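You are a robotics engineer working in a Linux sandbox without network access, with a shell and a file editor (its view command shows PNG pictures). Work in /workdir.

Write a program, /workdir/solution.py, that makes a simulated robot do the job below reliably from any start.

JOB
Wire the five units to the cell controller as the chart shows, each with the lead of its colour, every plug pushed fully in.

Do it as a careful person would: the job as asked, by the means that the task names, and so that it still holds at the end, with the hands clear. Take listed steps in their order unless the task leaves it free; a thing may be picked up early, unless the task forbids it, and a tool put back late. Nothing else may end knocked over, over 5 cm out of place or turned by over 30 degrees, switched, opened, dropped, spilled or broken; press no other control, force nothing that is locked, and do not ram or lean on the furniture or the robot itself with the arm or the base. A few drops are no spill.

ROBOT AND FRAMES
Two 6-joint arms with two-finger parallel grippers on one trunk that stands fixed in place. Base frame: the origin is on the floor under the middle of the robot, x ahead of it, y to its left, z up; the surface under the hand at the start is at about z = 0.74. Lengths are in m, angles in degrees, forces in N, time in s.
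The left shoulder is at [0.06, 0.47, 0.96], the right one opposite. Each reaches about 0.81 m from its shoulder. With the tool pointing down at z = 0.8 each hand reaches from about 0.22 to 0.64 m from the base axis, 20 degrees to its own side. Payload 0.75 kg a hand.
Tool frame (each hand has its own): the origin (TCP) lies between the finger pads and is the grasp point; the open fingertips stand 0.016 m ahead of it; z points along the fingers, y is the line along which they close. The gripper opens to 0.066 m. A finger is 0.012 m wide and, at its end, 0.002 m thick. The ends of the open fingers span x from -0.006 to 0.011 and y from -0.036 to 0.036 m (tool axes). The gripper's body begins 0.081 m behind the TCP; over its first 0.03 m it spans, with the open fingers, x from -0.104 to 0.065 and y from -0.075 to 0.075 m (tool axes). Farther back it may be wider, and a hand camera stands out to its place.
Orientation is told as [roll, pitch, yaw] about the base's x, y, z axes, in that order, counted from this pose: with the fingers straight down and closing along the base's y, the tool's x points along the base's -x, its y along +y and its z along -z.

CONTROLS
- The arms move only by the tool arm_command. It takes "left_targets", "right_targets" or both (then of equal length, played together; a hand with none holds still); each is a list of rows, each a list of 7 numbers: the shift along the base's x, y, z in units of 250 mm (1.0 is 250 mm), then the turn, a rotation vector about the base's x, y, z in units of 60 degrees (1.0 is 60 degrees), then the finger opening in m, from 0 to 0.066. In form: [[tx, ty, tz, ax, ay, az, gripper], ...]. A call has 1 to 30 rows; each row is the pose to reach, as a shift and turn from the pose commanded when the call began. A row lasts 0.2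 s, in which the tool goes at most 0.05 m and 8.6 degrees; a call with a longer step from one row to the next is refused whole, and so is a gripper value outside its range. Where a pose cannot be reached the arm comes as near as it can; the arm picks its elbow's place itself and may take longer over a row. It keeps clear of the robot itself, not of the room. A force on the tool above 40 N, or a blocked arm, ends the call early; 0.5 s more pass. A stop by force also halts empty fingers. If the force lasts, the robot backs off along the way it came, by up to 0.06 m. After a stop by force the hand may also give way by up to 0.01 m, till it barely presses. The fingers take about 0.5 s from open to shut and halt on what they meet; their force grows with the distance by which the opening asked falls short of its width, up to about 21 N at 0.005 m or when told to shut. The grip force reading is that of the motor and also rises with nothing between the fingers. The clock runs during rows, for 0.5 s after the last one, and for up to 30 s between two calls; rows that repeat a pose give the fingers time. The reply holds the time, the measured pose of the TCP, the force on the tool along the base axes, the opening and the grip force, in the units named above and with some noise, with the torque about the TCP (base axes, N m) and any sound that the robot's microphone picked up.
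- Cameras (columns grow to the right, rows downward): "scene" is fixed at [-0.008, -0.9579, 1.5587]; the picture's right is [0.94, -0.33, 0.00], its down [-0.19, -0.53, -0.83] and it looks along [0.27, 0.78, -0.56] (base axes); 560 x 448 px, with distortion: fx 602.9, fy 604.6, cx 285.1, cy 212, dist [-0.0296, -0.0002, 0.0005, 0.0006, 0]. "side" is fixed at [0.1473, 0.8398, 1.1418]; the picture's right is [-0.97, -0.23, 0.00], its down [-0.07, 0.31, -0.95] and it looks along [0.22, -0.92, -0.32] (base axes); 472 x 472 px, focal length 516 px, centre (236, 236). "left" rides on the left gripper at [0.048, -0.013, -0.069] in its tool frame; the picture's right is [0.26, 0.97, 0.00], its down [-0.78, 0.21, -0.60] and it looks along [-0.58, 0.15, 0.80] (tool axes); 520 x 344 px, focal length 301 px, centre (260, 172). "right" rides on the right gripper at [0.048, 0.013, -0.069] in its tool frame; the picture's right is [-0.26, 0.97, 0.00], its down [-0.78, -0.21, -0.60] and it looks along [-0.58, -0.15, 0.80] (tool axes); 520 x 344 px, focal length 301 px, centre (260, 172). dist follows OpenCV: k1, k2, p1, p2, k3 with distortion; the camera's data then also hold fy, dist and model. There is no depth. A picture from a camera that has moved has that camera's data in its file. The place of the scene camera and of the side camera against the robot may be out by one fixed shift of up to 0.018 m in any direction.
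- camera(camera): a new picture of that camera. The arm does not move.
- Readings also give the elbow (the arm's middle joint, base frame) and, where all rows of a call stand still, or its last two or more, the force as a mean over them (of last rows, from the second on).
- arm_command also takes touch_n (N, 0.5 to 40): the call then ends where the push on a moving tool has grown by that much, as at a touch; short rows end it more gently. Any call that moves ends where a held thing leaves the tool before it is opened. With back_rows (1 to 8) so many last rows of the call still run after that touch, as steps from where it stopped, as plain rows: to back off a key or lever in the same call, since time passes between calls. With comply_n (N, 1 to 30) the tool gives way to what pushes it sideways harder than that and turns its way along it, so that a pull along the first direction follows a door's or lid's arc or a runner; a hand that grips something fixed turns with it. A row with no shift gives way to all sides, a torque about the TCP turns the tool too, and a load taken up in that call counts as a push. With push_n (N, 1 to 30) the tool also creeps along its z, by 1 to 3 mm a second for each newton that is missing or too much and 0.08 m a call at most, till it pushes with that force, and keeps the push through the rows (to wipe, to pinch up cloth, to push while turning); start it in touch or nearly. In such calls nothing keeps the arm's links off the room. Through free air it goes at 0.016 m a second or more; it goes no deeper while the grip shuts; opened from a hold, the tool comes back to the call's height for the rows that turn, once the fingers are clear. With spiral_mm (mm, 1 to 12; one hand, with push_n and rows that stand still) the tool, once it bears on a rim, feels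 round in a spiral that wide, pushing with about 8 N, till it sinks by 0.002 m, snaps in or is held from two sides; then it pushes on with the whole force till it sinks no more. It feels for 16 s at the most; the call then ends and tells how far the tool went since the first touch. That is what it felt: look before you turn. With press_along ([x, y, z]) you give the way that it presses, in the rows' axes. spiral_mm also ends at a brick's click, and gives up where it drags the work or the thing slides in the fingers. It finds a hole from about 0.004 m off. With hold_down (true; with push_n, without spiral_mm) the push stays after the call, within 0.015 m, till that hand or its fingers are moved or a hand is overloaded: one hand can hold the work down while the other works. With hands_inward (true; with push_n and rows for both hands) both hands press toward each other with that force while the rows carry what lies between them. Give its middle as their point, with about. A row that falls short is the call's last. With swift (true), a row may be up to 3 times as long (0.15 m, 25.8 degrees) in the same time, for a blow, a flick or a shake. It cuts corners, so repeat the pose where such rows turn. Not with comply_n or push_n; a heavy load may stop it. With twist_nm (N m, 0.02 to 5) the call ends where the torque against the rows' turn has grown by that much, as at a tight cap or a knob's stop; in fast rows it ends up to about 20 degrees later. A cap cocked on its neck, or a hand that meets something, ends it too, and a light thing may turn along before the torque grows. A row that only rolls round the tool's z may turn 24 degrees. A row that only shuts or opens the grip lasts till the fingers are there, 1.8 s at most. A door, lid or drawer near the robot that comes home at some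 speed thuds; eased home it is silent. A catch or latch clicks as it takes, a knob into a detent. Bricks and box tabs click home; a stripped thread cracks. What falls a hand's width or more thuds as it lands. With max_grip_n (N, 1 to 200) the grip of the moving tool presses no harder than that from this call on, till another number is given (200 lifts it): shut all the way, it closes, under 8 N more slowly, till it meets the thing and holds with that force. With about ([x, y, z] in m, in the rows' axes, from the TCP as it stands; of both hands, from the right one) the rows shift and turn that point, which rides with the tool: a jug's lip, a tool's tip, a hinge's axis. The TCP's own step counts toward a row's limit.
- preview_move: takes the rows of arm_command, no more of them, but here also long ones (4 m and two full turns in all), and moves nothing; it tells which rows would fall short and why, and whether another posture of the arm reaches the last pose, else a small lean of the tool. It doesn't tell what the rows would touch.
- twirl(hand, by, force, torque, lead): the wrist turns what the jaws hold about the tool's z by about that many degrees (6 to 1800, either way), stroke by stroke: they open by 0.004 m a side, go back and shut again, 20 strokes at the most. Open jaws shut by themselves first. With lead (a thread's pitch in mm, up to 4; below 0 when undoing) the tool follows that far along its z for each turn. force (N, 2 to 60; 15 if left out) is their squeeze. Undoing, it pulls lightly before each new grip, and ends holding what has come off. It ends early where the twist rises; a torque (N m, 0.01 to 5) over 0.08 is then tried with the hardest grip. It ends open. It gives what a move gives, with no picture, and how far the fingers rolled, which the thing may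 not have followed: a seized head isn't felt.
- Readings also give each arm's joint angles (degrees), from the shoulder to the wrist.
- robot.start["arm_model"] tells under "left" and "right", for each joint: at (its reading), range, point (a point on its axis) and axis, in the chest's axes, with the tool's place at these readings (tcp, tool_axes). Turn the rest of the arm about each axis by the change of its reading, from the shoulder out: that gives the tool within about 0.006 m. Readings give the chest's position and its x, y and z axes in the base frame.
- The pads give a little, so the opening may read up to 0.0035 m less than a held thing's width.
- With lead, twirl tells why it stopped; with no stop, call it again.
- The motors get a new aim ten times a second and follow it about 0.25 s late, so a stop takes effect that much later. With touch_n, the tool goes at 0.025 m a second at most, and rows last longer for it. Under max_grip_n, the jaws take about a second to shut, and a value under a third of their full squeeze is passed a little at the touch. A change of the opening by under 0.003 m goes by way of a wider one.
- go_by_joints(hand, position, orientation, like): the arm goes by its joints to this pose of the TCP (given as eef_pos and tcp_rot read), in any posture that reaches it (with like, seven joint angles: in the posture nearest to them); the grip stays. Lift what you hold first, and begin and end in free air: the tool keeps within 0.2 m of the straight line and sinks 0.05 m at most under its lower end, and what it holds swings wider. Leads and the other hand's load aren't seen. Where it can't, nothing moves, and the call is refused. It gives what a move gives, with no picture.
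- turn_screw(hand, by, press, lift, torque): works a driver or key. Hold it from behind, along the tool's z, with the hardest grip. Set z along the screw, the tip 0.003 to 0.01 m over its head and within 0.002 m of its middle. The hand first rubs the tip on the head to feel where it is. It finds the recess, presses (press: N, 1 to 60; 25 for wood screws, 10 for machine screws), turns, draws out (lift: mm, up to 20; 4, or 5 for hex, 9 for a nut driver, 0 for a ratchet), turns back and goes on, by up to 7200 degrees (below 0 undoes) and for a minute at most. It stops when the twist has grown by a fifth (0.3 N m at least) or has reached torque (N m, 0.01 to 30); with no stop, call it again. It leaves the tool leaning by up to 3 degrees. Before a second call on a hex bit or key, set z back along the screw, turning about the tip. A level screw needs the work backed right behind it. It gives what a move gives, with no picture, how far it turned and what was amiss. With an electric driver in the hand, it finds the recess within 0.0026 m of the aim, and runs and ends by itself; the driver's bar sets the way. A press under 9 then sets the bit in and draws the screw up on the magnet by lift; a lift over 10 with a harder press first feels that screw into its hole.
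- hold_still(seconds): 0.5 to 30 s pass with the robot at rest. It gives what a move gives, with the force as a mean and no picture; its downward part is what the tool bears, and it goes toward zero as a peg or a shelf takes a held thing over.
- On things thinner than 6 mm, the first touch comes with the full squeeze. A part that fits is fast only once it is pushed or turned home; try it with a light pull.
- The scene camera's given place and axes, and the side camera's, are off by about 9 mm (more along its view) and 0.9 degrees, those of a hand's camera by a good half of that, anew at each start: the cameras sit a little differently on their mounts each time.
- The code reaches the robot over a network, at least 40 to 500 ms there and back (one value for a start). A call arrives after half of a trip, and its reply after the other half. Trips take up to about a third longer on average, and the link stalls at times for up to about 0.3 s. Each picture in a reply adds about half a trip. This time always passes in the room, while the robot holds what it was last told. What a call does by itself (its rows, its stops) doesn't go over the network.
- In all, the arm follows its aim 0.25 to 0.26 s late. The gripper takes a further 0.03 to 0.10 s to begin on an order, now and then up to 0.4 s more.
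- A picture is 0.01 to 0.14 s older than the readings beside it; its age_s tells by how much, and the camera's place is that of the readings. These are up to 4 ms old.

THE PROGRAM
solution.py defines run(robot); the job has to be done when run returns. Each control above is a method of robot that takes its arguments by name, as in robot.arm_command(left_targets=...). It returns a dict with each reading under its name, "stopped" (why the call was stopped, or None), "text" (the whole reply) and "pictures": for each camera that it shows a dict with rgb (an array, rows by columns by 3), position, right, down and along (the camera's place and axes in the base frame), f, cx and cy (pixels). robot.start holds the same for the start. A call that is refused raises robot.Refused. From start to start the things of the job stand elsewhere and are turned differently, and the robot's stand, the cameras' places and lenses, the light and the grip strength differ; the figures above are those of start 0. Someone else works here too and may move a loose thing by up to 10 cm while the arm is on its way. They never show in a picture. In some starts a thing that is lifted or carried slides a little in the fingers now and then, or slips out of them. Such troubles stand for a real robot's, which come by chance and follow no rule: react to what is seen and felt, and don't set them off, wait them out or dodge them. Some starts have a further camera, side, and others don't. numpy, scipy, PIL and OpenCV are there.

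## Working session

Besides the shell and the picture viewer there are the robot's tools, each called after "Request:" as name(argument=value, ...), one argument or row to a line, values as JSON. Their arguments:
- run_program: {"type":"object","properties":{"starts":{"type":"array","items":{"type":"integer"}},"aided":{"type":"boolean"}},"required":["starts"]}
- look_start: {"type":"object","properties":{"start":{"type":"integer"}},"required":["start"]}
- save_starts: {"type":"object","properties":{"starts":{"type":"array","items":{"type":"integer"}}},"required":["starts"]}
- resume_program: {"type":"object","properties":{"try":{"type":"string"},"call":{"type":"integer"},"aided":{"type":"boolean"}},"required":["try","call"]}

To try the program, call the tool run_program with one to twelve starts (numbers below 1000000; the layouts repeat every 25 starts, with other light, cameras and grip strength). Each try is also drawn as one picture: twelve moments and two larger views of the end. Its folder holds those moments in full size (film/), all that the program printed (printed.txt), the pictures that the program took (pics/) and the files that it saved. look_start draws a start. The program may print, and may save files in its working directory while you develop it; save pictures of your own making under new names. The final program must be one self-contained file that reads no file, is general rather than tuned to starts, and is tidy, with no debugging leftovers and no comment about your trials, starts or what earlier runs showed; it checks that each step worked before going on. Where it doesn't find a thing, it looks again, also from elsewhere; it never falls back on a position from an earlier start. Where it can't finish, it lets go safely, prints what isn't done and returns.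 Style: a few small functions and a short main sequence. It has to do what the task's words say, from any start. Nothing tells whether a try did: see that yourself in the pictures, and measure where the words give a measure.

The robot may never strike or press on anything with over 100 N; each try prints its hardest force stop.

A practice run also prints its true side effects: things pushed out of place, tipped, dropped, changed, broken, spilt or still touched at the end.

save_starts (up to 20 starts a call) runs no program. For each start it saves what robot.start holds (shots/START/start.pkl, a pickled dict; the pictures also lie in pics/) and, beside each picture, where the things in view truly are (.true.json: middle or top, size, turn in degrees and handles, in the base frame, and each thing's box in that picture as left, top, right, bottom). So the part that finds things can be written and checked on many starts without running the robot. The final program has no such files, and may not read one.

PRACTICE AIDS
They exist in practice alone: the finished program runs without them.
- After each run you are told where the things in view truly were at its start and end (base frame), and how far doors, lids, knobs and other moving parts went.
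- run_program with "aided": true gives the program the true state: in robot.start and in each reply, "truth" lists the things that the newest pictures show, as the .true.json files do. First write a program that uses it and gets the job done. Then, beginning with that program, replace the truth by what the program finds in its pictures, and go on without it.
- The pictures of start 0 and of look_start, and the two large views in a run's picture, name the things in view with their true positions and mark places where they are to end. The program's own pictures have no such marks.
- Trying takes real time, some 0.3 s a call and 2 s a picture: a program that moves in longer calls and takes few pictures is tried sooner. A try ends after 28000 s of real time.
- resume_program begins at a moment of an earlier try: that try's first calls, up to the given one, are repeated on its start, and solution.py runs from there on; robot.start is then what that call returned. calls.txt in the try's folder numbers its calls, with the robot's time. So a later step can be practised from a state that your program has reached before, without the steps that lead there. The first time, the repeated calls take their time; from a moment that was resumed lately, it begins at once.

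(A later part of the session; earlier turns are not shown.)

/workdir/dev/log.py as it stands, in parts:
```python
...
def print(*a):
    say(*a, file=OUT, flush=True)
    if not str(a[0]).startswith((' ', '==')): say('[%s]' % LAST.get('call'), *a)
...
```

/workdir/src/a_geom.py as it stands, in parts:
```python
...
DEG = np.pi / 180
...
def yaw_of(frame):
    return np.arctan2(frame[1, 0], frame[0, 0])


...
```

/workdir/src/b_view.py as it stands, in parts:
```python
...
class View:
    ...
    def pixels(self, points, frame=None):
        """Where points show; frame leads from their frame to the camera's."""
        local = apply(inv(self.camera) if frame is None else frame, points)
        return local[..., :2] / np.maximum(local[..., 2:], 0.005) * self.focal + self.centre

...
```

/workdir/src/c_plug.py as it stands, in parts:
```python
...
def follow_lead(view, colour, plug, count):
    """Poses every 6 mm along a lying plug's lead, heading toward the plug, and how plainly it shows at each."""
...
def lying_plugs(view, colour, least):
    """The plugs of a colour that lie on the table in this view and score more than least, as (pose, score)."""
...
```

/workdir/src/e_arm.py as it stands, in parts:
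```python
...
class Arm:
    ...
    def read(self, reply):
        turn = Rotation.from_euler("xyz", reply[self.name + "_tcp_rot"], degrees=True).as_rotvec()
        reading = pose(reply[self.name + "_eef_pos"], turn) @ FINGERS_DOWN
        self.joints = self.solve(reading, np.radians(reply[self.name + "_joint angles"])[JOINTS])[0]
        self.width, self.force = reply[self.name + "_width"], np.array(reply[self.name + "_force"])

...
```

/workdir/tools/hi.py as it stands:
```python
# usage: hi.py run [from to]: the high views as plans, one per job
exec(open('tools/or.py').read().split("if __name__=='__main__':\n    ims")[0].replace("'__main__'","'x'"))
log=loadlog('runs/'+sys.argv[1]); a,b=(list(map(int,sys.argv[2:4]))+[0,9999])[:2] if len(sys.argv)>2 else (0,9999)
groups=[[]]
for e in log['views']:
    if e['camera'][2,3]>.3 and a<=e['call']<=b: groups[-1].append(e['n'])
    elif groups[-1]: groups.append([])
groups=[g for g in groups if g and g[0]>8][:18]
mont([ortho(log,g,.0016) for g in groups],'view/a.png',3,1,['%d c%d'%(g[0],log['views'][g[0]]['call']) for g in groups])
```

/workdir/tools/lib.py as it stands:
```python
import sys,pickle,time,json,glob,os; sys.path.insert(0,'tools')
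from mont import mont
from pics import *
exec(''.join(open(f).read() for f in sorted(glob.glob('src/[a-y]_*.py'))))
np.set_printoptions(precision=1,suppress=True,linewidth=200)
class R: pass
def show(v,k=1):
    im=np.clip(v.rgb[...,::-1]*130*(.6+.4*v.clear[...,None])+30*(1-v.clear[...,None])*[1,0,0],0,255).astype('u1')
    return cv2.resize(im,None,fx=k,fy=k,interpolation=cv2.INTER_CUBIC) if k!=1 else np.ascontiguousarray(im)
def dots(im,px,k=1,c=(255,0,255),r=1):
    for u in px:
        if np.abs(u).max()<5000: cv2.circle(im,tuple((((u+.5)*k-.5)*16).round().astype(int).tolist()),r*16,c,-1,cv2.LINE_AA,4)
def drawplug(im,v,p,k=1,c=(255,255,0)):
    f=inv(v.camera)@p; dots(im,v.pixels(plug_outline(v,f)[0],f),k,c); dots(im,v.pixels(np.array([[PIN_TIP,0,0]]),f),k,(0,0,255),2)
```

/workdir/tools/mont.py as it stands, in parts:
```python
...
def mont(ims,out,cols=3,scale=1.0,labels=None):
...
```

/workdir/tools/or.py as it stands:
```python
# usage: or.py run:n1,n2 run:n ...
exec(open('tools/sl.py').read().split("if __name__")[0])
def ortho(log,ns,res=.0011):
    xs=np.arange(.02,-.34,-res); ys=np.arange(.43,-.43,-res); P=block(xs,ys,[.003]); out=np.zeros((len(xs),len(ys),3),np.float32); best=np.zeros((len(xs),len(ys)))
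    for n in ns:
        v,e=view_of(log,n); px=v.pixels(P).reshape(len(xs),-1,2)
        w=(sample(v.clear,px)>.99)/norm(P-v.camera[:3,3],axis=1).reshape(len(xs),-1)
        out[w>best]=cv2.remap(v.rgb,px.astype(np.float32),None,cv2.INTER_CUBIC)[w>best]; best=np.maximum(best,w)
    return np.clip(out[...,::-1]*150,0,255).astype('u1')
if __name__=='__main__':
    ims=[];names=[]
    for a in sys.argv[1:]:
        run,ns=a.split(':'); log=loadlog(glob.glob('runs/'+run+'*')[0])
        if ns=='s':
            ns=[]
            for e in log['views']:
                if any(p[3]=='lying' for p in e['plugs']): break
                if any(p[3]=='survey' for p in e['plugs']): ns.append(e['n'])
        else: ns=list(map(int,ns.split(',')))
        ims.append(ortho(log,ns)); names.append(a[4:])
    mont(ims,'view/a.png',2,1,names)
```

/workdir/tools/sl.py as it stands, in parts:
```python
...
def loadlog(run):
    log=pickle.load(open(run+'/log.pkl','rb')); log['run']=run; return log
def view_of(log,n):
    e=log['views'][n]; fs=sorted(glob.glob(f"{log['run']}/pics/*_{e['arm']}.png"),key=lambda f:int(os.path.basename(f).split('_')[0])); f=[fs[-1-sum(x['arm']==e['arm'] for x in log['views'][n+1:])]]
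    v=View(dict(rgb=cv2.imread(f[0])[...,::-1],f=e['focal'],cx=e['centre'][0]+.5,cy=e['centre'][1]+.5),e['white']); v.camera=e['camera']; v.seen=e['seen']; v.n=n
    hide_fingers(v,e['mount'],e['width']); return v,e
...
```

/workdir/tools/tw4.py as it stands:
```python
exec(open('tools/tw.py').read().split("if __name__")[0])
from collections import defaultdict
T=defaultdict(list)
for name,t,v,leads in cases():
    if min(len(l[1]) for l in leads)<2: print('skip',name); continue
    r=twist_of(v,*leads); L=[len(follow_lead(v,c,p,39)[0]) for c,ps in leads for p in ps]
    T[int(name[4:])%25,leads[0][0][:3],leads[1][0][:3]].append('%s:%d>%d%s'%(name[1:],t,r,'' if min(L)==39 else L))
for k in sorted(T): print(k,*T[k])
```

```bash
cd /workdir && sed -i "1s/.*/exec(open('tools\/tw.py').read().rsplit('if __name__',1)[0])/" tools/tw4.py && time python tools/tw4.py
```

```text
(0, 'bla', 'yel') 23_175:-2>-2
(0, 'blu', 'red') 23_175:0>0
(0, 'red', 'bla') 23_175:0>0
(0, 'yel', 'gre') 23_175:0>0
(1, 'bla', 'yel') 22_151:1>1
(1, 'blu', 'red') 22_151:0>0
(1, 'red', 'bla') 22_151:0>0
(1, 'yel', 'gre') 22_151:0>0
(2, 'bla', 'yel') 20_127:0>0 21_127:0>0 22_152:0>0[39, 39, 39, 17] 23_177:0>0
(2, 'blu', 'red') 20_127:2>2 21_127:2>2 22_152:2>2 23_177:2>2
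(2, 'red', 'bla') 20_127:2>2 21_127:2>2 22_152:2>2 23_177:2>2
(2, 'yel', 'gre') 20_127:0>0[39, 39, 39, 23] 21_127:0>0[39, 39, 39, 23] 22_152:0>0[39, 39, 39, 16] 23_177:0>0
(3, 'blu', 'red') 20_128:0>0 22_153:0>0
(3, 'red', 'bla') 20_128:0>0 22_153:0>0[39, 21, 39, 39]
(4, 'bla', 'yel') 20_129:0>0 21_129:0>0 22_154:0>0[39, 30, 39, 39] 23_179:0>0
(4, 'blu', 'red') 20_129:-2>-2 21_129:-2>-2 22_154:-1>-2[38, 39, 39, 39] 23_179:-1>-2[38, 39, 39, 39]
(4, 'red', 'bla') 20_129:0>0 21_129:0>0 22_154:0>0 23_179:0>0
(4, 'yel', 'gre') 20_129:-2>-2 21_129:-2>-2 22_154:-2>-2 23_179:-2>-2
(5, 'bla', 'yel') 23_180:0>0
(5, 'blu', 'red') 23_180:0>0
(5, 'red', 'bla') 23_180:0>0
(5, 'yel', 'gre') 23_180:0>0
(6, 'blu', 'red') 23_181:0>0
(6, 'red', 'bla') 23_181:0>0
(6, 'yel', 'gre') 23_181:0>0
(7, 'bla', 'yel') 23_182:0>0[39, 39, 39, 17]
(7, 'blu', 'red') 23_182:0>0
(7, 'red', 'bla') 23_182:0>0
(7, 'yel', 'gre') 23_182:0>0
(8, 'bla', 'yel') 20_133:0>0 23_183:0>0
(8, 'blu', 'red') 20_133:0>0[39, 21, 39, 39] 23_183:0>0[39, 18, 39, 39]
(8, 'red', 'bla') 20_133:0>0 23_183:0>0
(8, 'yel', 'gre') 20_133:0>0 23_183:0>0
(9, 'bla', 'yel') 23_184:-2>0
(9, 'blu', 'red') 23_184:-2>-2
(9, 'red', 'bla') 23_184:0>0[39, 39, 39, 17]
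(9, 'yel', 'gre') 23_184:0>0
(10, 'bla', 'yel') 22_160:0>0
(10, 'blu', 'red') 22_160:0>0
(10, 'red', 'bla') 22_160:0>0
(11, 'bla', 'yel') 22_161:0>0
(11, 'blu', 'red') 22_161:-1>-1
(11, 'red', 'bla') 22_161:0>0[39, 39, 39, 22]
(11, 'yel', 'gre') 22_161:0>0
(12, 'bla', 'yel') 22_162:2>2 23_187:2>2
(12, 'red', 'bla') 22_162:0>0 23_187:0>0[39, 39, 39, 36]
(12, 'yel', 'gre') 22_162:0>0 23_187:0>0
(13, 'bla', 'yel') 20_138:0>0 21_138:0>0 22_163:0>0
(13, 'blu', 'red') 20_138:2>2 21_138:2>2 22_163:2>2
(13, 'red', 'bla') 20_138:0>0[39, 16, 39, 39] 21_138:0>0[39, 15, 39, 39] 22_163:0>0[39, 20, 39, 39]
(13, 'yel', 'gre') 20_138:0>0[39, 39, 39, 19] 21_138:0>0[39, 39, 39, 19] 22_163:0>0[39, 39, 39, 23]
(14, 'bla', 'yel') 20_139:0>0 22_164:0>0
(14, 'blu', 'red') 20_139:0>0 22_164:0>0
(14, 'red', 'bla') 20_139:0>0 22_164:0>0[39, 39, 39, 21]
(14, 'yel', 'gre') 20_139:0>0[39, 39, 39, 25] 22_164:0>0
(15, 'bla', 'yel') 23_190:0>0
(15, 'blu', 'red') 23_190:0>0
(15, 'red', 'bla') 23_190:-2>-2
(15, 'yel', 'gre') 23_190:0>0
(16, 'bla', 'yel') 23_191:0>0
(16, 'blu', 'red') 23_191:0>0
(16, 'red', 'bla') 23_191:0>0
(16, 'yel', 'gre') 23_191:0>0
(17, 'bla', 'yel') 22_167:0>1
(17, 'blu', 'red') 22_167:2>2
(17, 'red', 'bla') 22_167:0>0
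(17, 'yel', 'gre') 22_167:0>0
(18, 'bla', 'yel') 23_193:0>0[39, 39, 0, 39]
(18, 'blu', 'red') 23_193:-2>-2
(18, 'red', 'bla') 23_193:0>0
(23, 'blu', 'red') 20_123:0>0 22_173:0>0
(23, 'yel', 'gre') 20_123:0>0 22_173:0>0
(24, 'bla', 'yel') 20_149:0>0 21_149:0>0 22_174:0>0
(24, 'blu', 'red') 20_149:-3>-2 21_149:-2>-2 22_174:-2>-2
(24, 'red', 'bla') 20_149:0>0 21_149:0>0[39, 39, 39, 24] 22_174:0>0[39, 19, 39, 39]
(24, 'yel', 'gre') 20_149:1>1 21_149:1>1 22_174:-1>1
real	0m20.345s
user	0m20.178s
sys	0m0.355s
```

```bash
cd /workdir && python - <<'E'
import glob,re,numpy as np
rows=[]
for f in sorted(glob.glob('runs/02[0-3]*/log.txt')):
    L=open(f).read().split('\n')
    for i,l in enumerate(L):
        if l.startswith('     grip 0.0 5 '):
            j=i-1; M=[]
            while L[j].startswith(('     move','STOP')): M.insert(0,L[j]); j-=1
            z=[]
            for m in M:
                if m.startswith('STOP'): z.append('S'); continue
                v=re.findall(r'\[([^\]]*)\]',m); g=np.array(v[0].split(),float); F=np.array(v[-1].split(),float)
                z.append((round(g[2],1),round(np.linalg.norm(g[:2]),1),round(F[2])))
            rows.append((f[5:-8],i,z,l.split()[-1],L[i+1].strip()[:24]))
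print(len(rows))
d=np.array([r[2][1][0] if len(r[2])>1 and r[2][1]!='S' else 99 for r in rows]); print(np.percentile(d,[1,5,50,90,95,98]))
for r in rows:
    if any(x=='S' or x[0]>3.2 for x in r[2][1:]) or float(r[3])>17: print(*r)
E
```

```text
428
[-1.5  -0.9   0.25  1.6   2.1   2.93]
022_start152 333 [(np.float64(0.5), np.float64(0.6), 5), (np.float64(-0.8), np.float64(0.3), 4)] 17.2 move l  0 [ 0.   0.   0.
022_start152 393 [(np.float64(1.3), np.float64(0.2), 5), (np.float64(0.6), np.float64(1.3), 5)] 17.6 move l  0 [-0.2  0.1 -0.
022_start153 382 [(np.float64(-1.8), np.float64(0.4), 6), (np.float64(-0.4), np.float64(0.4), 5)] 21.8 move r  0 [-0.3  0.2 -0.
022_start154 761 [(np.float64(0.4), np.float64(1.4), 4), (np.float64(0.3), np.float64(0.3), 5)] 20.4 grip 0.0  w 19.6
022_start160 471 [(np.float64(2.0), np.float64(1.8), 5), (np.float64(0.4), np.float64(1.3), 6)] 17.3 move r  0 [ 0.6 -0.2 -0.
022_start160 518 [(np.float64(3.6), np.float64(1.6), 6), (np.float64(9.1), np.float64(4.2), 12), (np.float64(8.9), np.float64(4.3), 14)] 13.1 grip 0.0  w 0.1
022_start160 654 [(np.float64(3.1), np.float64(2.3), 10), (np.float64(6.7), np.float64(4.8), 13), (np.float64(5.7), np.float64(3.3), 12)] 21.7 move l  0 [-0.1 -0.1 -0.
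022_start160 691 [(np.float64(-2.4), np.float64(2.7), 6), (np.float64(2.1), np.float64(2.3), 7), (np.float64(1.6), np.float64(1.9), 6)] 22.5 move l  0 [-0.5  0.6 -0.
022_start161 363 [(np.float64(4.7), np.float64(3.4), 4), (np.float64(0.6), np.float64(1.3), 4)] 17.5 move l  0 [ 0.1 -0.3  0.
022_start162 89 [(np.float64(1.3), np.float64(1.3), 5), (np.float64(0.3), np.float64(0.9), 4)] 17.4 move r  0 [ 0.3  0.4  0.
022_start162 735 [(np.float64(-0.1), np.float64(2.6), 5), (np.float64(-0.3), np.float64(0.8), 14)] 30.8 move l  0 [-0.1  0.   0.
022_start163 656 [(np.float64(-0.5), np.float64(0.7), 6), (np.float64(-0.8), np.float64(1.5), 8)] 17.3 move l  0 [ 0.2 -0.   0.
022_start163 699 [(np.float64(3.9), np.float64(2.2), 12), (np.float64(6.9), np.float64(6.7), 20), 'S', (np.float64(-1.2), np.float64(2.5), 2)] 14.4 grip 0.0  w 13.8
022_start167 672 [(np.float64(1.4), np.float64(0.5), 5), (np.float64(0.8), np.float64(1.7), 8), (np.float64(0.8), np.float64(1.4), 12)] 17.1 move l  0 [ 0.1  0.1  0.
022_start167 789 [(np.float64(-5.2), np.float64(3.2), -7), (np.float64(0.1), np.float64(1.1), -6)] 17.6 grip 0.0  w 13.6
022_start173 684 [(np.float64(1.9), np.float64(2.1), 5), (np.float64(1.9), np.float64(1.3), 7), (np.float64(1.7), np.float64(1.5), 7)] 19.2 move l  0 [-0.7  0.6  0.
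022_start173 722 [(np.float64(2.5), np.float64(4.3), 6), (np.float64(7.2), np.float64(5.6), 10), (np.float64(6.7), np.float64(4.7), 12)] 18.0 move l  0 [-0.4  0.2  0.
022_start174 750 [(np.float64(0.2), np.float64(1.0), 5), (np.float64(0.7), np.float64(0.4), 7)] 25.6 move r  0 [ 0.4  0.2  0.
022_start174 905 [(np.float64(1.9), np.float64(1.8), 3), (np.float64(4.0), np.float64(0.9), 5), (np.float64(3.5), np.float64(1.1), 10)] 20.7 grip 0.0  w 13.9
023_start175 620 [(np.float64(4.9), np.float64(3.2), 13), (np.float64(10.5), np.float64(3.9), 28), 'S', (np.float64(10.8), np.float64(5.4), 4)] 0.1 grip 0.0  w 0.1
023_start179 292 [(np.float64(0.4), np.float64(0.4), 6), (np.float64(2.7), np.float64(1.4), 10), (np.float64(2.3), np.float64(1.5), 11)] 24.8 move r  0 [-0.2 -0.1  0.
023_start179 337 [(np.float64(4.1), np.float64(2.2), 10), (np.float64(10.0), np.float64(3.4), 25), (np.float64(9.8), np.float64(3.7), 31)] 13.5 STOP stopped in row 2 (r
023_start181 441 [(np.float64(0.2), np.float64(0.8), 6), (np.float64(2.2), np.float64(1.7), 5), (np.float64(-1.3), np.float64(2.1), 3)] 20.7 grip 0.0  w 19.5
023_start183 1389 [(np.float64(0.5), np.float64(0.7), 5), (np.float64(-0.3), np.float64(1.1), 6)] 27.4 move l  0 [ 0.9  0.1  0.
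023_start184 573 [(np.float64(1.6), np.float64(1.6), 4), (np.float64(0.5), np.float64(0.7), 8)] 22.3 move r  0 [-0.1 -0.1  0.
023_start184 717 [(np.float64(0.7), np.float64(0.7), 6), (np.float64(1.2), np.float64(1.6), 6), (np.float64(0.5), np.float64(0.7), 4)] 17.2 move l  0 [ 0.2 -0.2 -0.
023_start187 211 [(np.float64(0.7), np.float64(1.1), 5), (np.float64(-0.9), np.float64(1.2), 5)] 21.0 move l  0 [ 0.2 -0.3  0.
023_start190 132 [(np.float64(0.4), np.float64(1.4), 4), (np.float64(-1.5), np.float64(1.3), 5), (np.float64(5.5), np.float64(3.8), -2)] 14.9 grip 0.0  w 13.8
023_start193 433 [(np.float64(3.1), np.float64(2.4), 10), (np.float64(4.8), np.float64(4.5), 16), (np.float64(3.9), np.float64(3.4), 14)] 21.6 move r  0 [ 0.1 -0.  -0.
023_start193 476 [(np.float64(2.6), np.float64(3.7), 8), (np.float64(-0.6), np.float64(1.2), 6)] 18.0 grip 0.0  w 15.4
023_start193 578 [(np.float64(-1.1), np.float64(1.9), 4), (np.float64(1.0), np.float64(1.9), 2), (np.float64(0.1), np.float64(2.0), -6)] 17.2 grip 0.0  w 15.0
```

```bash
cd /workdir && python tools/hi.py 023_start193 | cut -c1-170 | sed -n 1,200p | awk 'NR<75' ; ls runs/023_start193 runs/023_start193/film | head -40
```

```text
runs/023_start193:
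calls.txt
film
film.png
log.pkl
log.txt
pics
printed.txt
solution.py

runs/023_start193/film:
00_0s.png
01_57s.png
02_107s.png
03_204s.png
04_322s.png
05_500s.png
06_736s.png
07_908s.png
08_1126s.png
09_1462s.png
10_1800s.png
11_2207s.png
```

```bash
cd /workdir && cat tools/hi.py tools/jobs.py; grep -v '^ ' runs/023_start193/log.txt | grep -v next_job | cut -c1-190 | sed -n 1,140p
```

```text
# usage: hi.py run [from to]: the high views as plans, one per job
exec(open('tools/or.py').read().split("if __name__=='__main__':\n    ims")[0].replace("'__main__'","'x'"))
log=loadlog('runs/'+sys.argv[1]); a,b=(list(map(int,sys.argv[2:4]))+[0,9999])[:2] if len(sys.argv)>2 else (0,9999)
groups=[[]]
for e in log['views']:
    if e['camera'][2,3]>.3 and a<=e['call']<=b: groups[-1].append(e['n'])
    elif groups[-1]: groups.append([])
groups=[g for g in groups if g and g[0]>8][:18]
mont([ortho(log,g,.0016) for g in groups],'view/a.png',3,1,['%d c%d'%(g[0],log['views'][g[0]]['call']) for g in groups])
import sys,re
for r in sys.argv[1:]:
    out=[]
    for l in open('runs/'+r.replace('_','_start')+'/log.txt'):
        if l.startswith('== order'): out.append('ORDER '+' '.join(re.findall(r"'(\w\w\w)",l)))
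        elif l.startswith('TWIST'): out.append(l.strip())
        elif l.startswith('== job'):
            m=re.match(r'== job (.*?) (None|[-\d.e]+) ',l); job=m[1]+('' if m[2]=='None' else '@%d'%(float(m[2])*1000))
        elif l.startswith('== pick'):
            m=re.search(r"call (\d+) (\w)\w+ \('(\w\w\w)\w*', \[(.*?), (.*?),",l); out.append('c%s %s %s(%d,%d)>%s'%(m[1],m[2],m[3],float(m[4]),float(m[5]),job))
        elif l.startswith('== set_down'):
            v=re.search(r'\[(.*?)\]',l)[1].split(); out[-1]+='=(%d,%d)'%(float(v[0]),float(v[1]))
        elif l.startswith('Trying'): out.append('!'+l[14:].strip()[4:])
        elif l.startswith('SOUND'): out.append(l.strip())
    print(r,' | '.join(out),'\n')
== first_fit t=4 call 1 left 6
== first_fit t=17 call 11 right -6
== read_chart t=30 call 21
== find_links t=42 call 26
TWIST -2.0 15 ['blue', 'red']
== job DOOR 0.11674730002050071 loose red(-29 151 -24) red(-58 87 -25) yel(-104 -68 17) yel(-86 -134 16) gre(-73 -318 20) gre(-48 -384 18) blu(-55 308 20) blu(-29 241 24) bla(-26 -35 28) bla
== put_aside t=83 call 40 ('blue', [-30.0, 241.0, 24.0]) DOOR 7
== pick t=90 call 42 left ('blue', [-30.0, 241.0, 24.0]) 24 0
== draw_out t=110 call 54 left blue 7
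== set_down t=110 call 54 left blue [-63.5 128.4   7.5   0.    0.  -24.1]
== job SUPPLY 0.09184234991740556 loose red(-29 151 -23) red(-58 87 -25) yel(-104 -68 16) yel(-85 -136 15) gre(-73 -318 20) gre(-48 -384 18) blu(-55 308 20) blu(-58 126 -16) bla(-58 27 26) b
== put_aside t=125 call 63 ('red', [-30.0, 152.0, -24.0]) SUPPLY 5
== pick t=132 call 65 left ('red', [-30.0, 152.0, -24.0]) 24 0
== draw_out t=152 call 78 left red 5
== set_down t=152 call 78 left red [-125.1   91.4    7.5    0.     0.     8.9]
== order ('black', 'green', 'blue', 'red', 'yellow')
== job HORN -0.16481969565247448 loose red(-59 89 -24) red(-119 90 -42) yel(-86 -134 16) yel(-104 -66 17) gre(-73 -318 21) gre(-48 -384 18) blu(-55 308 20) blu(-56 137 -4) bla(-57 27 27) bla
== put_aside t=169 call 88 ('black', [-26.0, -35.0, 29.0]) HORN -9
== pick t=176 call 90 right ('black', [-26.0, -35.0, 29.0]) 30 0
== draw_out t=196 call 102 right black -9
== set_down t=200 call 103 right black [ -90.  -234.8    7.5    0.     0.   -25. ]
== job STOP 0.08499999999999999 loose red(-119 90 -43) red(-58 89 -24) yel(-103 -52 -17) yel(-86 -134 16) gre(-73 -318 20) gre(-48 -384 18) blu(-55 308 20) blu(-56 137 -4) bla(-87 -235 -24) 
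== put_aside t=215 call 112 ('yellow', [-104.0, -52.0, -18.0]) STOP 5
== pick t=223 call 114 left ('yellow', [-104.0, -52.0, -18.0]) 24 0
== draw_out t=242 call 126 left yellow 5
== set_down t=242 call 126 left yellow [-170.    71.     7.5    0.     0.    25. ]
== job OUT 1 None loose red(-119 87 -40) red(-58 87 -25) yel(-85 -137 12) yel(-170 71 24) gre(-73 -318 20) gre(-48 -384 18) blu(-58 126 -15) blu(-55 308 20) bla(-70 15 32) bla(-86 -237 -18)
== pick t=257 call 135 right ('black', [-70.0, 15.0, 32.0]) 30 0
== draw_out t=283 call 147 right black -1
== plug_in t=283 call 147 right OUT 1 30 10
== enter t=287 call 149 right OUT 1 10 (0, 0)
== push_home t=297 call 157 right OUT 1 10
== job LAMP -0.38473477821261426 loose red(-119 87 -40) red(-58 87 -25) yel(-85 -134 15) yel(-170 71 24) gre(-73 -318 19) gre(-48 -384 17) blu(-55 308 20) blu(-58 126 -15) bla(-87 -235 -23)
== put_aside t=310 call 165 ('green', [-49.0, -385.0, 18.0]) LAMP -22
== pick t=317 call 167 right ('green', [-49.0, -385.0, 18.0]) 10 0
== draw_out t=337 call 179 right green -22
== set_down t=337 call 179 right green [-110.  -412.7    7.5    0.     0.   -25. ]
== job HORN None loose red(-119 89 -43) red(-58 87 -25) yel(-169 73 27) yel(-86 -134 15) gre(-73 -319 20) gre(-106 -413 -9) blu(-55 308 20) blu(-58 126 -15) bla(-87 -235 -22)
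== pick t=352 call 188 right ('black', [-87.0, -236.0, -23.0]) 24 0
== draw_out t=375 call 200 right black -20
== plug_in t=375 call 200 right HORN 24 -10
== enter t=378 call 202 right HORN -10 (0, 0)
== enter t=389 call 210 right HORN -10 (0, 0.0012)
== push_home t=398 call 218 right HORN -10
== job IN 2 None loose red(-119 90 -42) red(-58 87 -25) yel(-169 73 27) yel(-86 -134 15) gre(-73 -318 20) gre(-106 -413 -8) blu(-55 308 20) blu(-58 126 -15)
== pick t=408 call 225 right ('yellow', [-86.0, -135.0, 15.0]) 24 0
== draw_out t=430 call 237 right yellow 1
== plug_in t=430 call 237 right IN 2 24 20
== enter t=434 call 239 right IN 2 20 (0, 0)
== enter t=445 call 247 right IN 2 20 (0, 0.0012)
== push_home t=454 call 255 right IN 2 20
== job OUT 3 None loose red(-119 90 -42) red(-58 87 -25) yel(-169 73 27) gre(-73 -319 20) gre(-107 -414 -9) blu(-55 308 20) blu(-58 126 -15)
== pick t=467 call 263 right ('green', [-73.0, -319.0, 20.0]) 17 0
Trying again: the green plug could not be gripped
== recover t=490 call 276
== job OUT 3 None loose red(-119 87 -39) red(-58 87 -25) yel(-169 73 29) gre(-72 -321 21) gre(-107 -413 -9) blu(-55 308 20) blu(-58 126 -15)
== pick t=500 call 281 right ('green', [-73.0, -321.0, 21.0]) 17 1
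== draw_out t=524 call 293 right green -7
== plug_in t=524 call 293 right OUT 3 17 0
SOUND pop
== set_down t=528 call 295 right green [ -90.  -125.     7.5    0.     0.     0. ]
Trying again: the green plug did not go into OUT 3
== recover t=541 call 302
== check_sockets t=541 call 302
CHECKED 0 ['SUPPLY', 'STOP', '24 V', 'IN 1', 'OUT 3', 'DOOR', 'LAMP', 'HORN'] {'OUT 1': 9.8, 'HORN': 10.0, 'IN 2': 9.3}
== job OUT 3 None loose red(-119 88 -40) red(-58 87 -25) yel(-168 72 42) gre(-97 -123 20) gre(-107 -413 -9) blu(-55 308 20) blu(-58 126 -15) bla(-78 -119 81)
== pick t=562 call 313 right ('green', [-97.0, -123.0, 20.0]) 17 2
== draw_out t=585 call 325 right green -7
== plug_in t=585 call 325 right OUT 3 17 0
== enter t=588 call 327 right OUT 3 0 (0, 0)
== push_home t=598 call 335 right OUT 3 0
STOP stopped in row 3 (right hand): the force on the tool passed its limit at 40 N (the readings are from after the stop); the commanded pose is now the measured one
== push_again t=609 call 343 OUT 3
== push_home t=624 call 350 right OUT 3 0
== job HORN None loose red(-119 91 -43) red(-58 87 -25) yel(-168 76 46) gre(-107 -413 -9) blu(-55 308 20) blu(-58 126 -15) bla(-9 -213 -80)
== put_aside t=635 call 358 ('black', [-9.0, -213.0, -80.0]) HORN -16
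== pull_back t=635 call 358 ('black', [-9.0, -213.0, -80.0])
Trying again: the black lead is out of reach
== recover t=640 call 360
== job HORN None loose red(-59 89 -25) red(-119 91 -43) yel(-168 76 46) gre(-104 -412 -36) blu(-58 128 -16) blu(-55 308 20) bla(-9 -212 -80)
== put_aside t=645 call 362 ('black', [-9.0, -213.0, -81.0]) HORN -16
== pull_back t=645 call 362 ('black', [-9.0, -213.0, -81.0])
Trying again: the black lead is out of reach
== recover t=650 call 364
== job HORN None loose red(-59 89 -25) red(-119 91 -43) yel(-168 76 46) gre(-104 -412 -36) blu(-58 128 -17) blu(-55 308 20) bla(-9 -212 -81)
== put_aside t=654 call 366 ('black', [-10.0, -213.0, -81.0]) HORN -16
== pull_back t=654 call 366 ('black', [-10.0, -213.0, -81.0])
Trying again: the black lead is out of reach
== recover t=659 call 368
== job HORN None loose red(-59 89 -25) red(-119 91 -43) yel(-168 76 46) gre(-104 -412 -36) blu(-58 128 -17) blu(-55 308 20) bla(-9 -212 -81)
== pull_back t=664 call 370 ('black', [-9.0, -213.0, -81.0])
Trying again: the black lead is out of reach
== recover t=668 call 372
== job HORN None loose red(-59 90 -25) red(-119 91 -43) yel(-168 76 46) gre(-104 -412 -35) blu(-58 128 -17) blu(-55 308 20) bla(-9 -212 -80)
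== put_aside t=674 call 374 ('black', [-9.0, -213.0, -81.0]) HORN -16
== pull_back t=674 call 374 ('black', [-9.0, -213.0, -81.0])
Trying again: the black lead is out of reach
== recover t=678 call 376
== job HORN None loose red(-59 90 -26) red(-119 91 -43) yel(-168 76 46) gre(-104 -412 -35) blu(-58 128 -16) blu(-55 308 20) bla(-9 -213 -81)
== put_aside t=683 call 378 ('black', [-9.0, -213.0, -81.0]) HORN -16
== pull_back t=683 call 378 ('black', [-9.0, -213.0, -81.0])
Trying again: the black lead is out of reach
== recover t=688 call 380
== job LAMP None loose red(-59 90 -26) red(-119 91 -43) yel(-168 76 46) gre(-104 -412 -36) blu(-55 308 20) blu(-58 128 -17) bla(-9 -212 -80)
== pick t=694 call 382 right ('green', [-105.0, -413.0, -37.0]) 24 0
== draw_out t=713 call 394 right green -16
== plug_in t=713 call 394 right LAMP 24 0
== enter t=717 call 396 right LAMP 0 (0, 0)
== enter t=728 call 404 right LAMP 0 (0, 0.0012)
== push_home t=736 call 412 right LAMP 0
== job DOOR 0.015 loose red(-118 87 -40) red(-58 87 -25) yel(-168 76 46) blu(-55 308 20) blu(-58 126 -15) bla(-9 -212 -80)
== put_aside t=748 call 420 ('blue', [-58.0, 127.0, -16.0]) DOOR 1
== pick t=754 call 422 left ('blue', [-58.0, 127.0, -16.0]) 17 0
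== draw_out t=773 call 434 left blue 1
== set_down t=773 call 434 left blue [-170.     1.     7.5    0.     0.     0. ]
== job SUPPLY 0.08774186460514956 loose red(-58 87 -25) red(-140 50 -22) yel(-167 71 40) blu(-55 308 21) blu(-164 -4 -46) bla(-9 -212 -80)
== put_aside t=787 call 443 ('red', [-59.0, 88.0, -25.0]) SUPPLY 5
== pick t=792 call 445 left ('red', [-59.0, 88.0, -25.0]) 24 0
== draw_out t=811 call 457 left red 5
== set_down t=811 call 457 left red [-90.   73.7   7.5   0.    0.    0. ]
== job IN 1 None loose red(-89 72 -4) red(-140 50 -22) yel(-167 71 40) blu(-55 308 21) blu(-164 -4 -46) bla(-9 -212 -80)
== pick t=825 call 466 left ('blue', [-56.0, 309.0, 21.0]) 17 0
== draw_out t=845 call 478 left blue 4
== plug_in t=845 call 478 left IN 1 17 0
== enter t=849 call 480 left IN 1 0 (0, 0)
== push_home t=859 call 488 left IN 1 0
== job DOOR None loose red(-89 73 -2) red(-141 50 -23) yel(-167 71 40) blu(-163 -4 -51) bla(-10 -202 95)
== pick t=870 call 495 right ('blue', [-163.0, -5.0, -51.0]) 17 0
Trying again: the blue plug hangs nose down
== recover t=877 call 497
== job DOOR None loose red(-89 73 -2) red(-141 50 -23) yel(-167 71 40) bla(-10 -202 95) blu(-163 -2 -52)
== pick t=877 call 497 right ('blue', [-163.0, -3.0, -52.0]) 17 1
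== draw_out t=898 call 511 right blue -11
== plug_in t=898 call 511 right DOOR 17 0
== enter t=903 call 513 right DOOR 0 (0, 0)
== push_home t=912 call 521 right DOOR 0
== job SUPPLY None loose red(-87 70 -9) red(-141 55 -32) bla(-10 -202 95)
== pick t=992 call 559 left ('red', [-87.0, 70.0, -9.0]) 17 0
== draw_out t=1011 call 571 left red 18
== plug_in t=1011 call 571 left SUPPLY 17 0
```

```bash
cd /workdir && python tools/hi.py 023_start193 250 420 && echo ok
```

```text
ok
```

View /workdir/view/a.png

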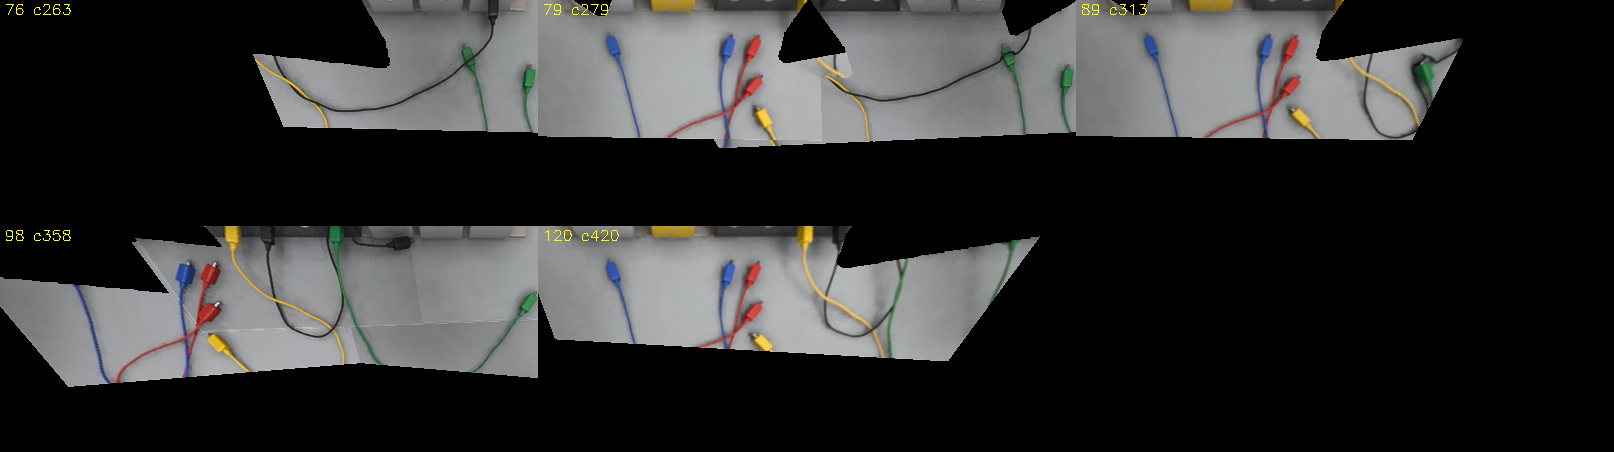

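```bash
cd /workdir && grep -n -A22 '^== pull_back' runs/023_start190/log.txt | grep -v survey | cut -c1-200 | head -60; grep -c 'grip 0.0 10 ' runs/02*/log.txt | grep -v ':0'; grep -h 'grip 0.0 10 ' runs/0[12]*/log.txt | awk '{printf $NF" "}'
```

```text
708:== pull_back t=797 call 443 ('blue', [-20.0, 310.0, 46.0])
709-     move l   [ 2.5 -0.8 -4.   0.6  0.6  0.1] q [95.  0. 83. 18.] F [ 4.2 -2.9  1.1]
710- look 125 l call 445 seen 1 corr [ 0.  -0.1  0.2  0.   0.1  0. ] w 66.1
713-     move l   [-8.6  8.5 -6.5  1.2 -0.3 -0.4] q [91. -6. 51. 66.] F [ 1.3 -1.9  4.3]
714-     move l   [-4.6  2.5  4.3  0.6  0.1 -0.8] q [89. -5. 51. 65.] F [-18.6  22.6  18.5]
715-     move l  0 [ 2.  -2.4  0.7 -0.4 -0.3 -0. ] q [89. -5. 51. 65.] F [-0.3 -0.2  2.8]
716-     grip 0.0 10 w 0.3
717-     move l   [ 4.1 -4.8  3.2 -1.1 -0.4  0.3] q [96. -4. 46. 56.] F [-0.6  2.  13.6]
718-     move l  0 [-0.   0.1  0.2  0.1  0.1 -0.1] q [96. -4. 46. 56.] F [-4.9  7.9  5. ]
719-     grip 0.02  w 19.6
720-     move l   [ 1.  -2.2 -4.7  0.1  0.1 -0.3] q [96. -4. 50. 57.] F [  7.9 -10.5  -6.4]
721-Trying again: the blue plug was out of reach
722-   Traceback (most recent call last):
723-     File "solution.py", line 1645, in wire_all
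724-       wire_one(cell)
725-       ~~~~~~~~^^^^^^
726-     File "solution.py", line 1608, in wire_one
727-       put_aside(cell, item, socket, (item.plug[1, 3] + SOCKETS[socket]) / 2 if stop is None else stop)
728-       ~~~~~~~~~^^^^^^^^^^^^^^^^^^^^^^^^^^^^^^^^^^^^^^^^^^^^^^^^^^^^^^^^^^^^^^^^^^^^^^^^^^^^^^^^^^^^^^^
729-     File "solution.py", line 1689, in g
730-       r = f(*a, **k)
--
743:== pull_back t=822 call 455 ('blue', [-19.0, 309.0, 44.0])
744-     move l   [ 2.8 -1.5 -1.3  0.4  0.7  0.2] q [94.  0. 83. 18.] F [ 7.1 -5.5  3.7]
745- look 127 l call 457 seen 1 corr [ 0.1 -0.1  0.1  0.   0.   0. ] w 65.8
748-     move l   [-9.  10.6 -7.4  1.3 -0.3 -0.7] q [91. -6. 51. 69.] F [ 2.1 -1.4  4.9]
749-     move l   [-3.3  1.9  4.4  0.6  0.3 -0.6] q [88. -5. 52. 68.] F [-15.   17.7  15.3]
750-     move l  0 [-0.  -0.   0.1 -0.   0.  -0. ] q [88. -5. 52. 68.] F [-4.9  7.5  6.8]
751-     grip 0.0 10 w 0.1
752-     move l   [ 3.8 -4.8  3.4 -1.  -0.2  0.3] q [95. -4. 47. 57.] F [-3.4  6.7 11.2]
753-     move l  0 [ 0.  -0.1 -0.  -0.   0.  -0. ] q [95. -4. 47. 57.] F [-3.9  8.5  4.9]
754-     grip 0.02  w 20.1
755-     move l   [ 0.6 -3.  -2.7 -0.2  0.1 -0.1] q [95. -3. 51. 57.] F [  7.6 -11.1  -6.5]
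756-Trying again: the blue plug was out of reach
757-   Traceback (most recent call last):
758-     File "solution.py", line 1645, in wire_all
759-       wire_one(cell)
760-       ~~~~~~~~^^^^^^
761-     File "solution.py", line 1608, in wire_one
762-       put_aside(cell, item, socket, (item.plug[1, 3] + SOCKETS[socket]) / 2 if stop is None else stop)
763-       ~~~~~~~~~^^^^^^^^^^^^^^^^^^^^^^^^^^^^^^^^^^^^^^^^^^^^^^^^^^^^^^^^^^^^^^^^^^^^^^^^^^^^^^^^^^^^^^^
764-     File "solution.py", line 1689, in g
765-       r = f(*a, **k)
--
778:== pull_back t=846 call 467 ('blue', [-19.0, 309.0, 45.0])
779-     move l   [ 3.3 -2.1 -3.1  0.2  0.8  0. ] q [95.  1. 83. 17.] F [ 8.2 -5.7  5.4]
780- look 129 l call 469 seen 1 corr [ 0.  -0.   0.1  0.   0.   0. ] w 65.5
783-     move l   [-8.8 11.1 -8.6  1.2 -0.3 -0.1] q [92. -6. 50. 70.] F [ 2.4 -1.4  5.1]
784-     move l   [-2.8  2.2  3.   0.5  0.3 -0.6] q [89. -5. 51. 68.] F [-15.2  17.5  12.2]
785-     move l  0 [ 0.1 -0.1  0.1 -0.  -0.  -0.2] q [89. -5. 51. 68.] F [-7.5  9.6  6.2]
786-     grip 0.0 10 w 0.0
787-     move l   [ 3.1 -4.9  2.7 -0.8 -0.  -0. ] q [95. -4. 47. 56.] F [-5.4 10.1 11.2]
788-     move l  0 [ 0.1 -0.1 -0.1 -0.1  0.   0.2] q [95. -4. 47. 56.] F [-0.1  1.2  5.7]
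789-     grip 0.02  w 19.2
790-     move l   [ 2.2 -2.3 -1.3 -0.4 -0.2  0.1] q [95. -4. 51. 57.] F [  7.1 -10.5  -7.3]
791-Trying again: the blue plug was out of reach
792-   Traceback (most recent call last):
793-     File "solution.py", line 1645, in wire_all
794-       wire_one(cell)
795-       ~~~~~~~~^^^^^^
runs/022_start160/log.txt:2
runs/022_start162/log.txt:4
runs/023_start175/log.txt:1
runs/023_start183/log.txt:1
runs/023_start187/log.txt:1
runs/023_start190/log.txt:5
2.6 2.5 2.7 3.0 4.4 1.1 2.7 2.5 5.1 0.3 0.1 0.0 0.0 0.0 
```

```bash
cd /workdir && cat > tools/pb.py <<'E'
exec(open("tools/sl.py").read().split("if __name__")[0])
log=loadlog('runs/'+sys.argv[1]); ims=[]
for n in map(int,sys.argv[3:]):
    v,e=view_of(log,n); c=sys.argv[2]; k=3
    im=cv2.resize(np.clip(v.rgb[...,::-1]*150,0,255).astype('u1'),None,fx=k,fy=k,interpolation=cv2.INTER_CUBIC)
    for p,s in lying_plugs(v,c,.3):
        sp,sc=follow_lead(v,c,p,26); print(n,(p[:2,3]*1000).round(),yaw_of(p)/DEG,s,np.round(sc,1))
        if sp: dots(im,v.pixels(np.array([s[:3,3] for s in sp])-(0,0,.003)),k,(255,255,0),1)
    ims.append(im[:760,400:1200])
mont(ims,'view/a.png',2,1,sys.argv[3:])
E
python tools/pb.py 023_start190 blue 125 127; sed -n 695,712p runs/023_start190/log.txt | cut -c1-220
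```

```text
125 [-20. 310.] 46.04047886475926 0.5945239601574276 [1.  1.  1.  1.  1.  1.  1.  1.  1.  1.  1.  1.  1.  1.  1.  1.  1.  1.  1.  1.  1.  0.7]
127 [-19. 309.] 44.920071561738254 0.5918392778044507 [1.  1.  1.  1.  1.  1.  1.  1.  1.  1.  1.  1.  1.  1.  1.  1.  1.  1.  1.  1.  1.  0.7]
     move r   [ 0.4  2.9  0.8  0.4 -0.3 -0.3] q [103. -52.  50. 130.] F [1.3 2.1 4.6]
     move r   [ 0.1  2.   0.7  0.4 -0.3  0.1] q [103. -53.  49. 131.] F [-0.3  1.7  6. ]
     move r  0 [ 0.1 -0.1  0.1  0.   0.   0.1] q [103. -53.  49. 131.] F [ 2.1  5.3 -0.3]
     grip 0.026  w 26.1
     move r   [-0.5  0.1 -1.5 -0.1 -0.1 -0.3] q [103. -49.  53. 131.] F [ 4.1  8.1 -8.9]
== next_job t=790 call 440
     move r   [-0.9  0.6  5.4  1.9 -0.8  0.7] q [90. -2. 97. 27.] F [-7.7 -4.5 -5.7]
     move l   [ 3.  -1.1 -1.6 -0.   0.4 -0.6] q [94.  0. 84. 17.] F [ 5.3 -3.8  3.3]
 look 124 l call 443 seen 1 corr [ 0.1  0.4  0.3  0.  -0.   0.1] w 66.1
   survey red (-87 183 -6) 0.68
   survey blue (-19 309 46) 0.59
== job IN 1 None loose red(-87 183 -6) blu(-19 309 46) blu(-150 -12 -24)
== put_aside t=797 call 443 ('blue', [-20.0, 310.0, 46.0]) IN 1 11
== pull_back t=797 call 443 ('blue', [-20.0, 310.0, 46.0])
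     move l   [ 2.5 -0.8 -4.   0.6  0.6  0.1] q [95.  0. 83. 18.] F [ 4.2 -2.9  1.1]
 look 125 l call 445 seen 1 corr [ 0.  -0.1  0.2  0.   0.1  0. ] w 66.1
   survey red (-87 183 -6) 0.68
   survey blue (-19 309 46) 0.59
```

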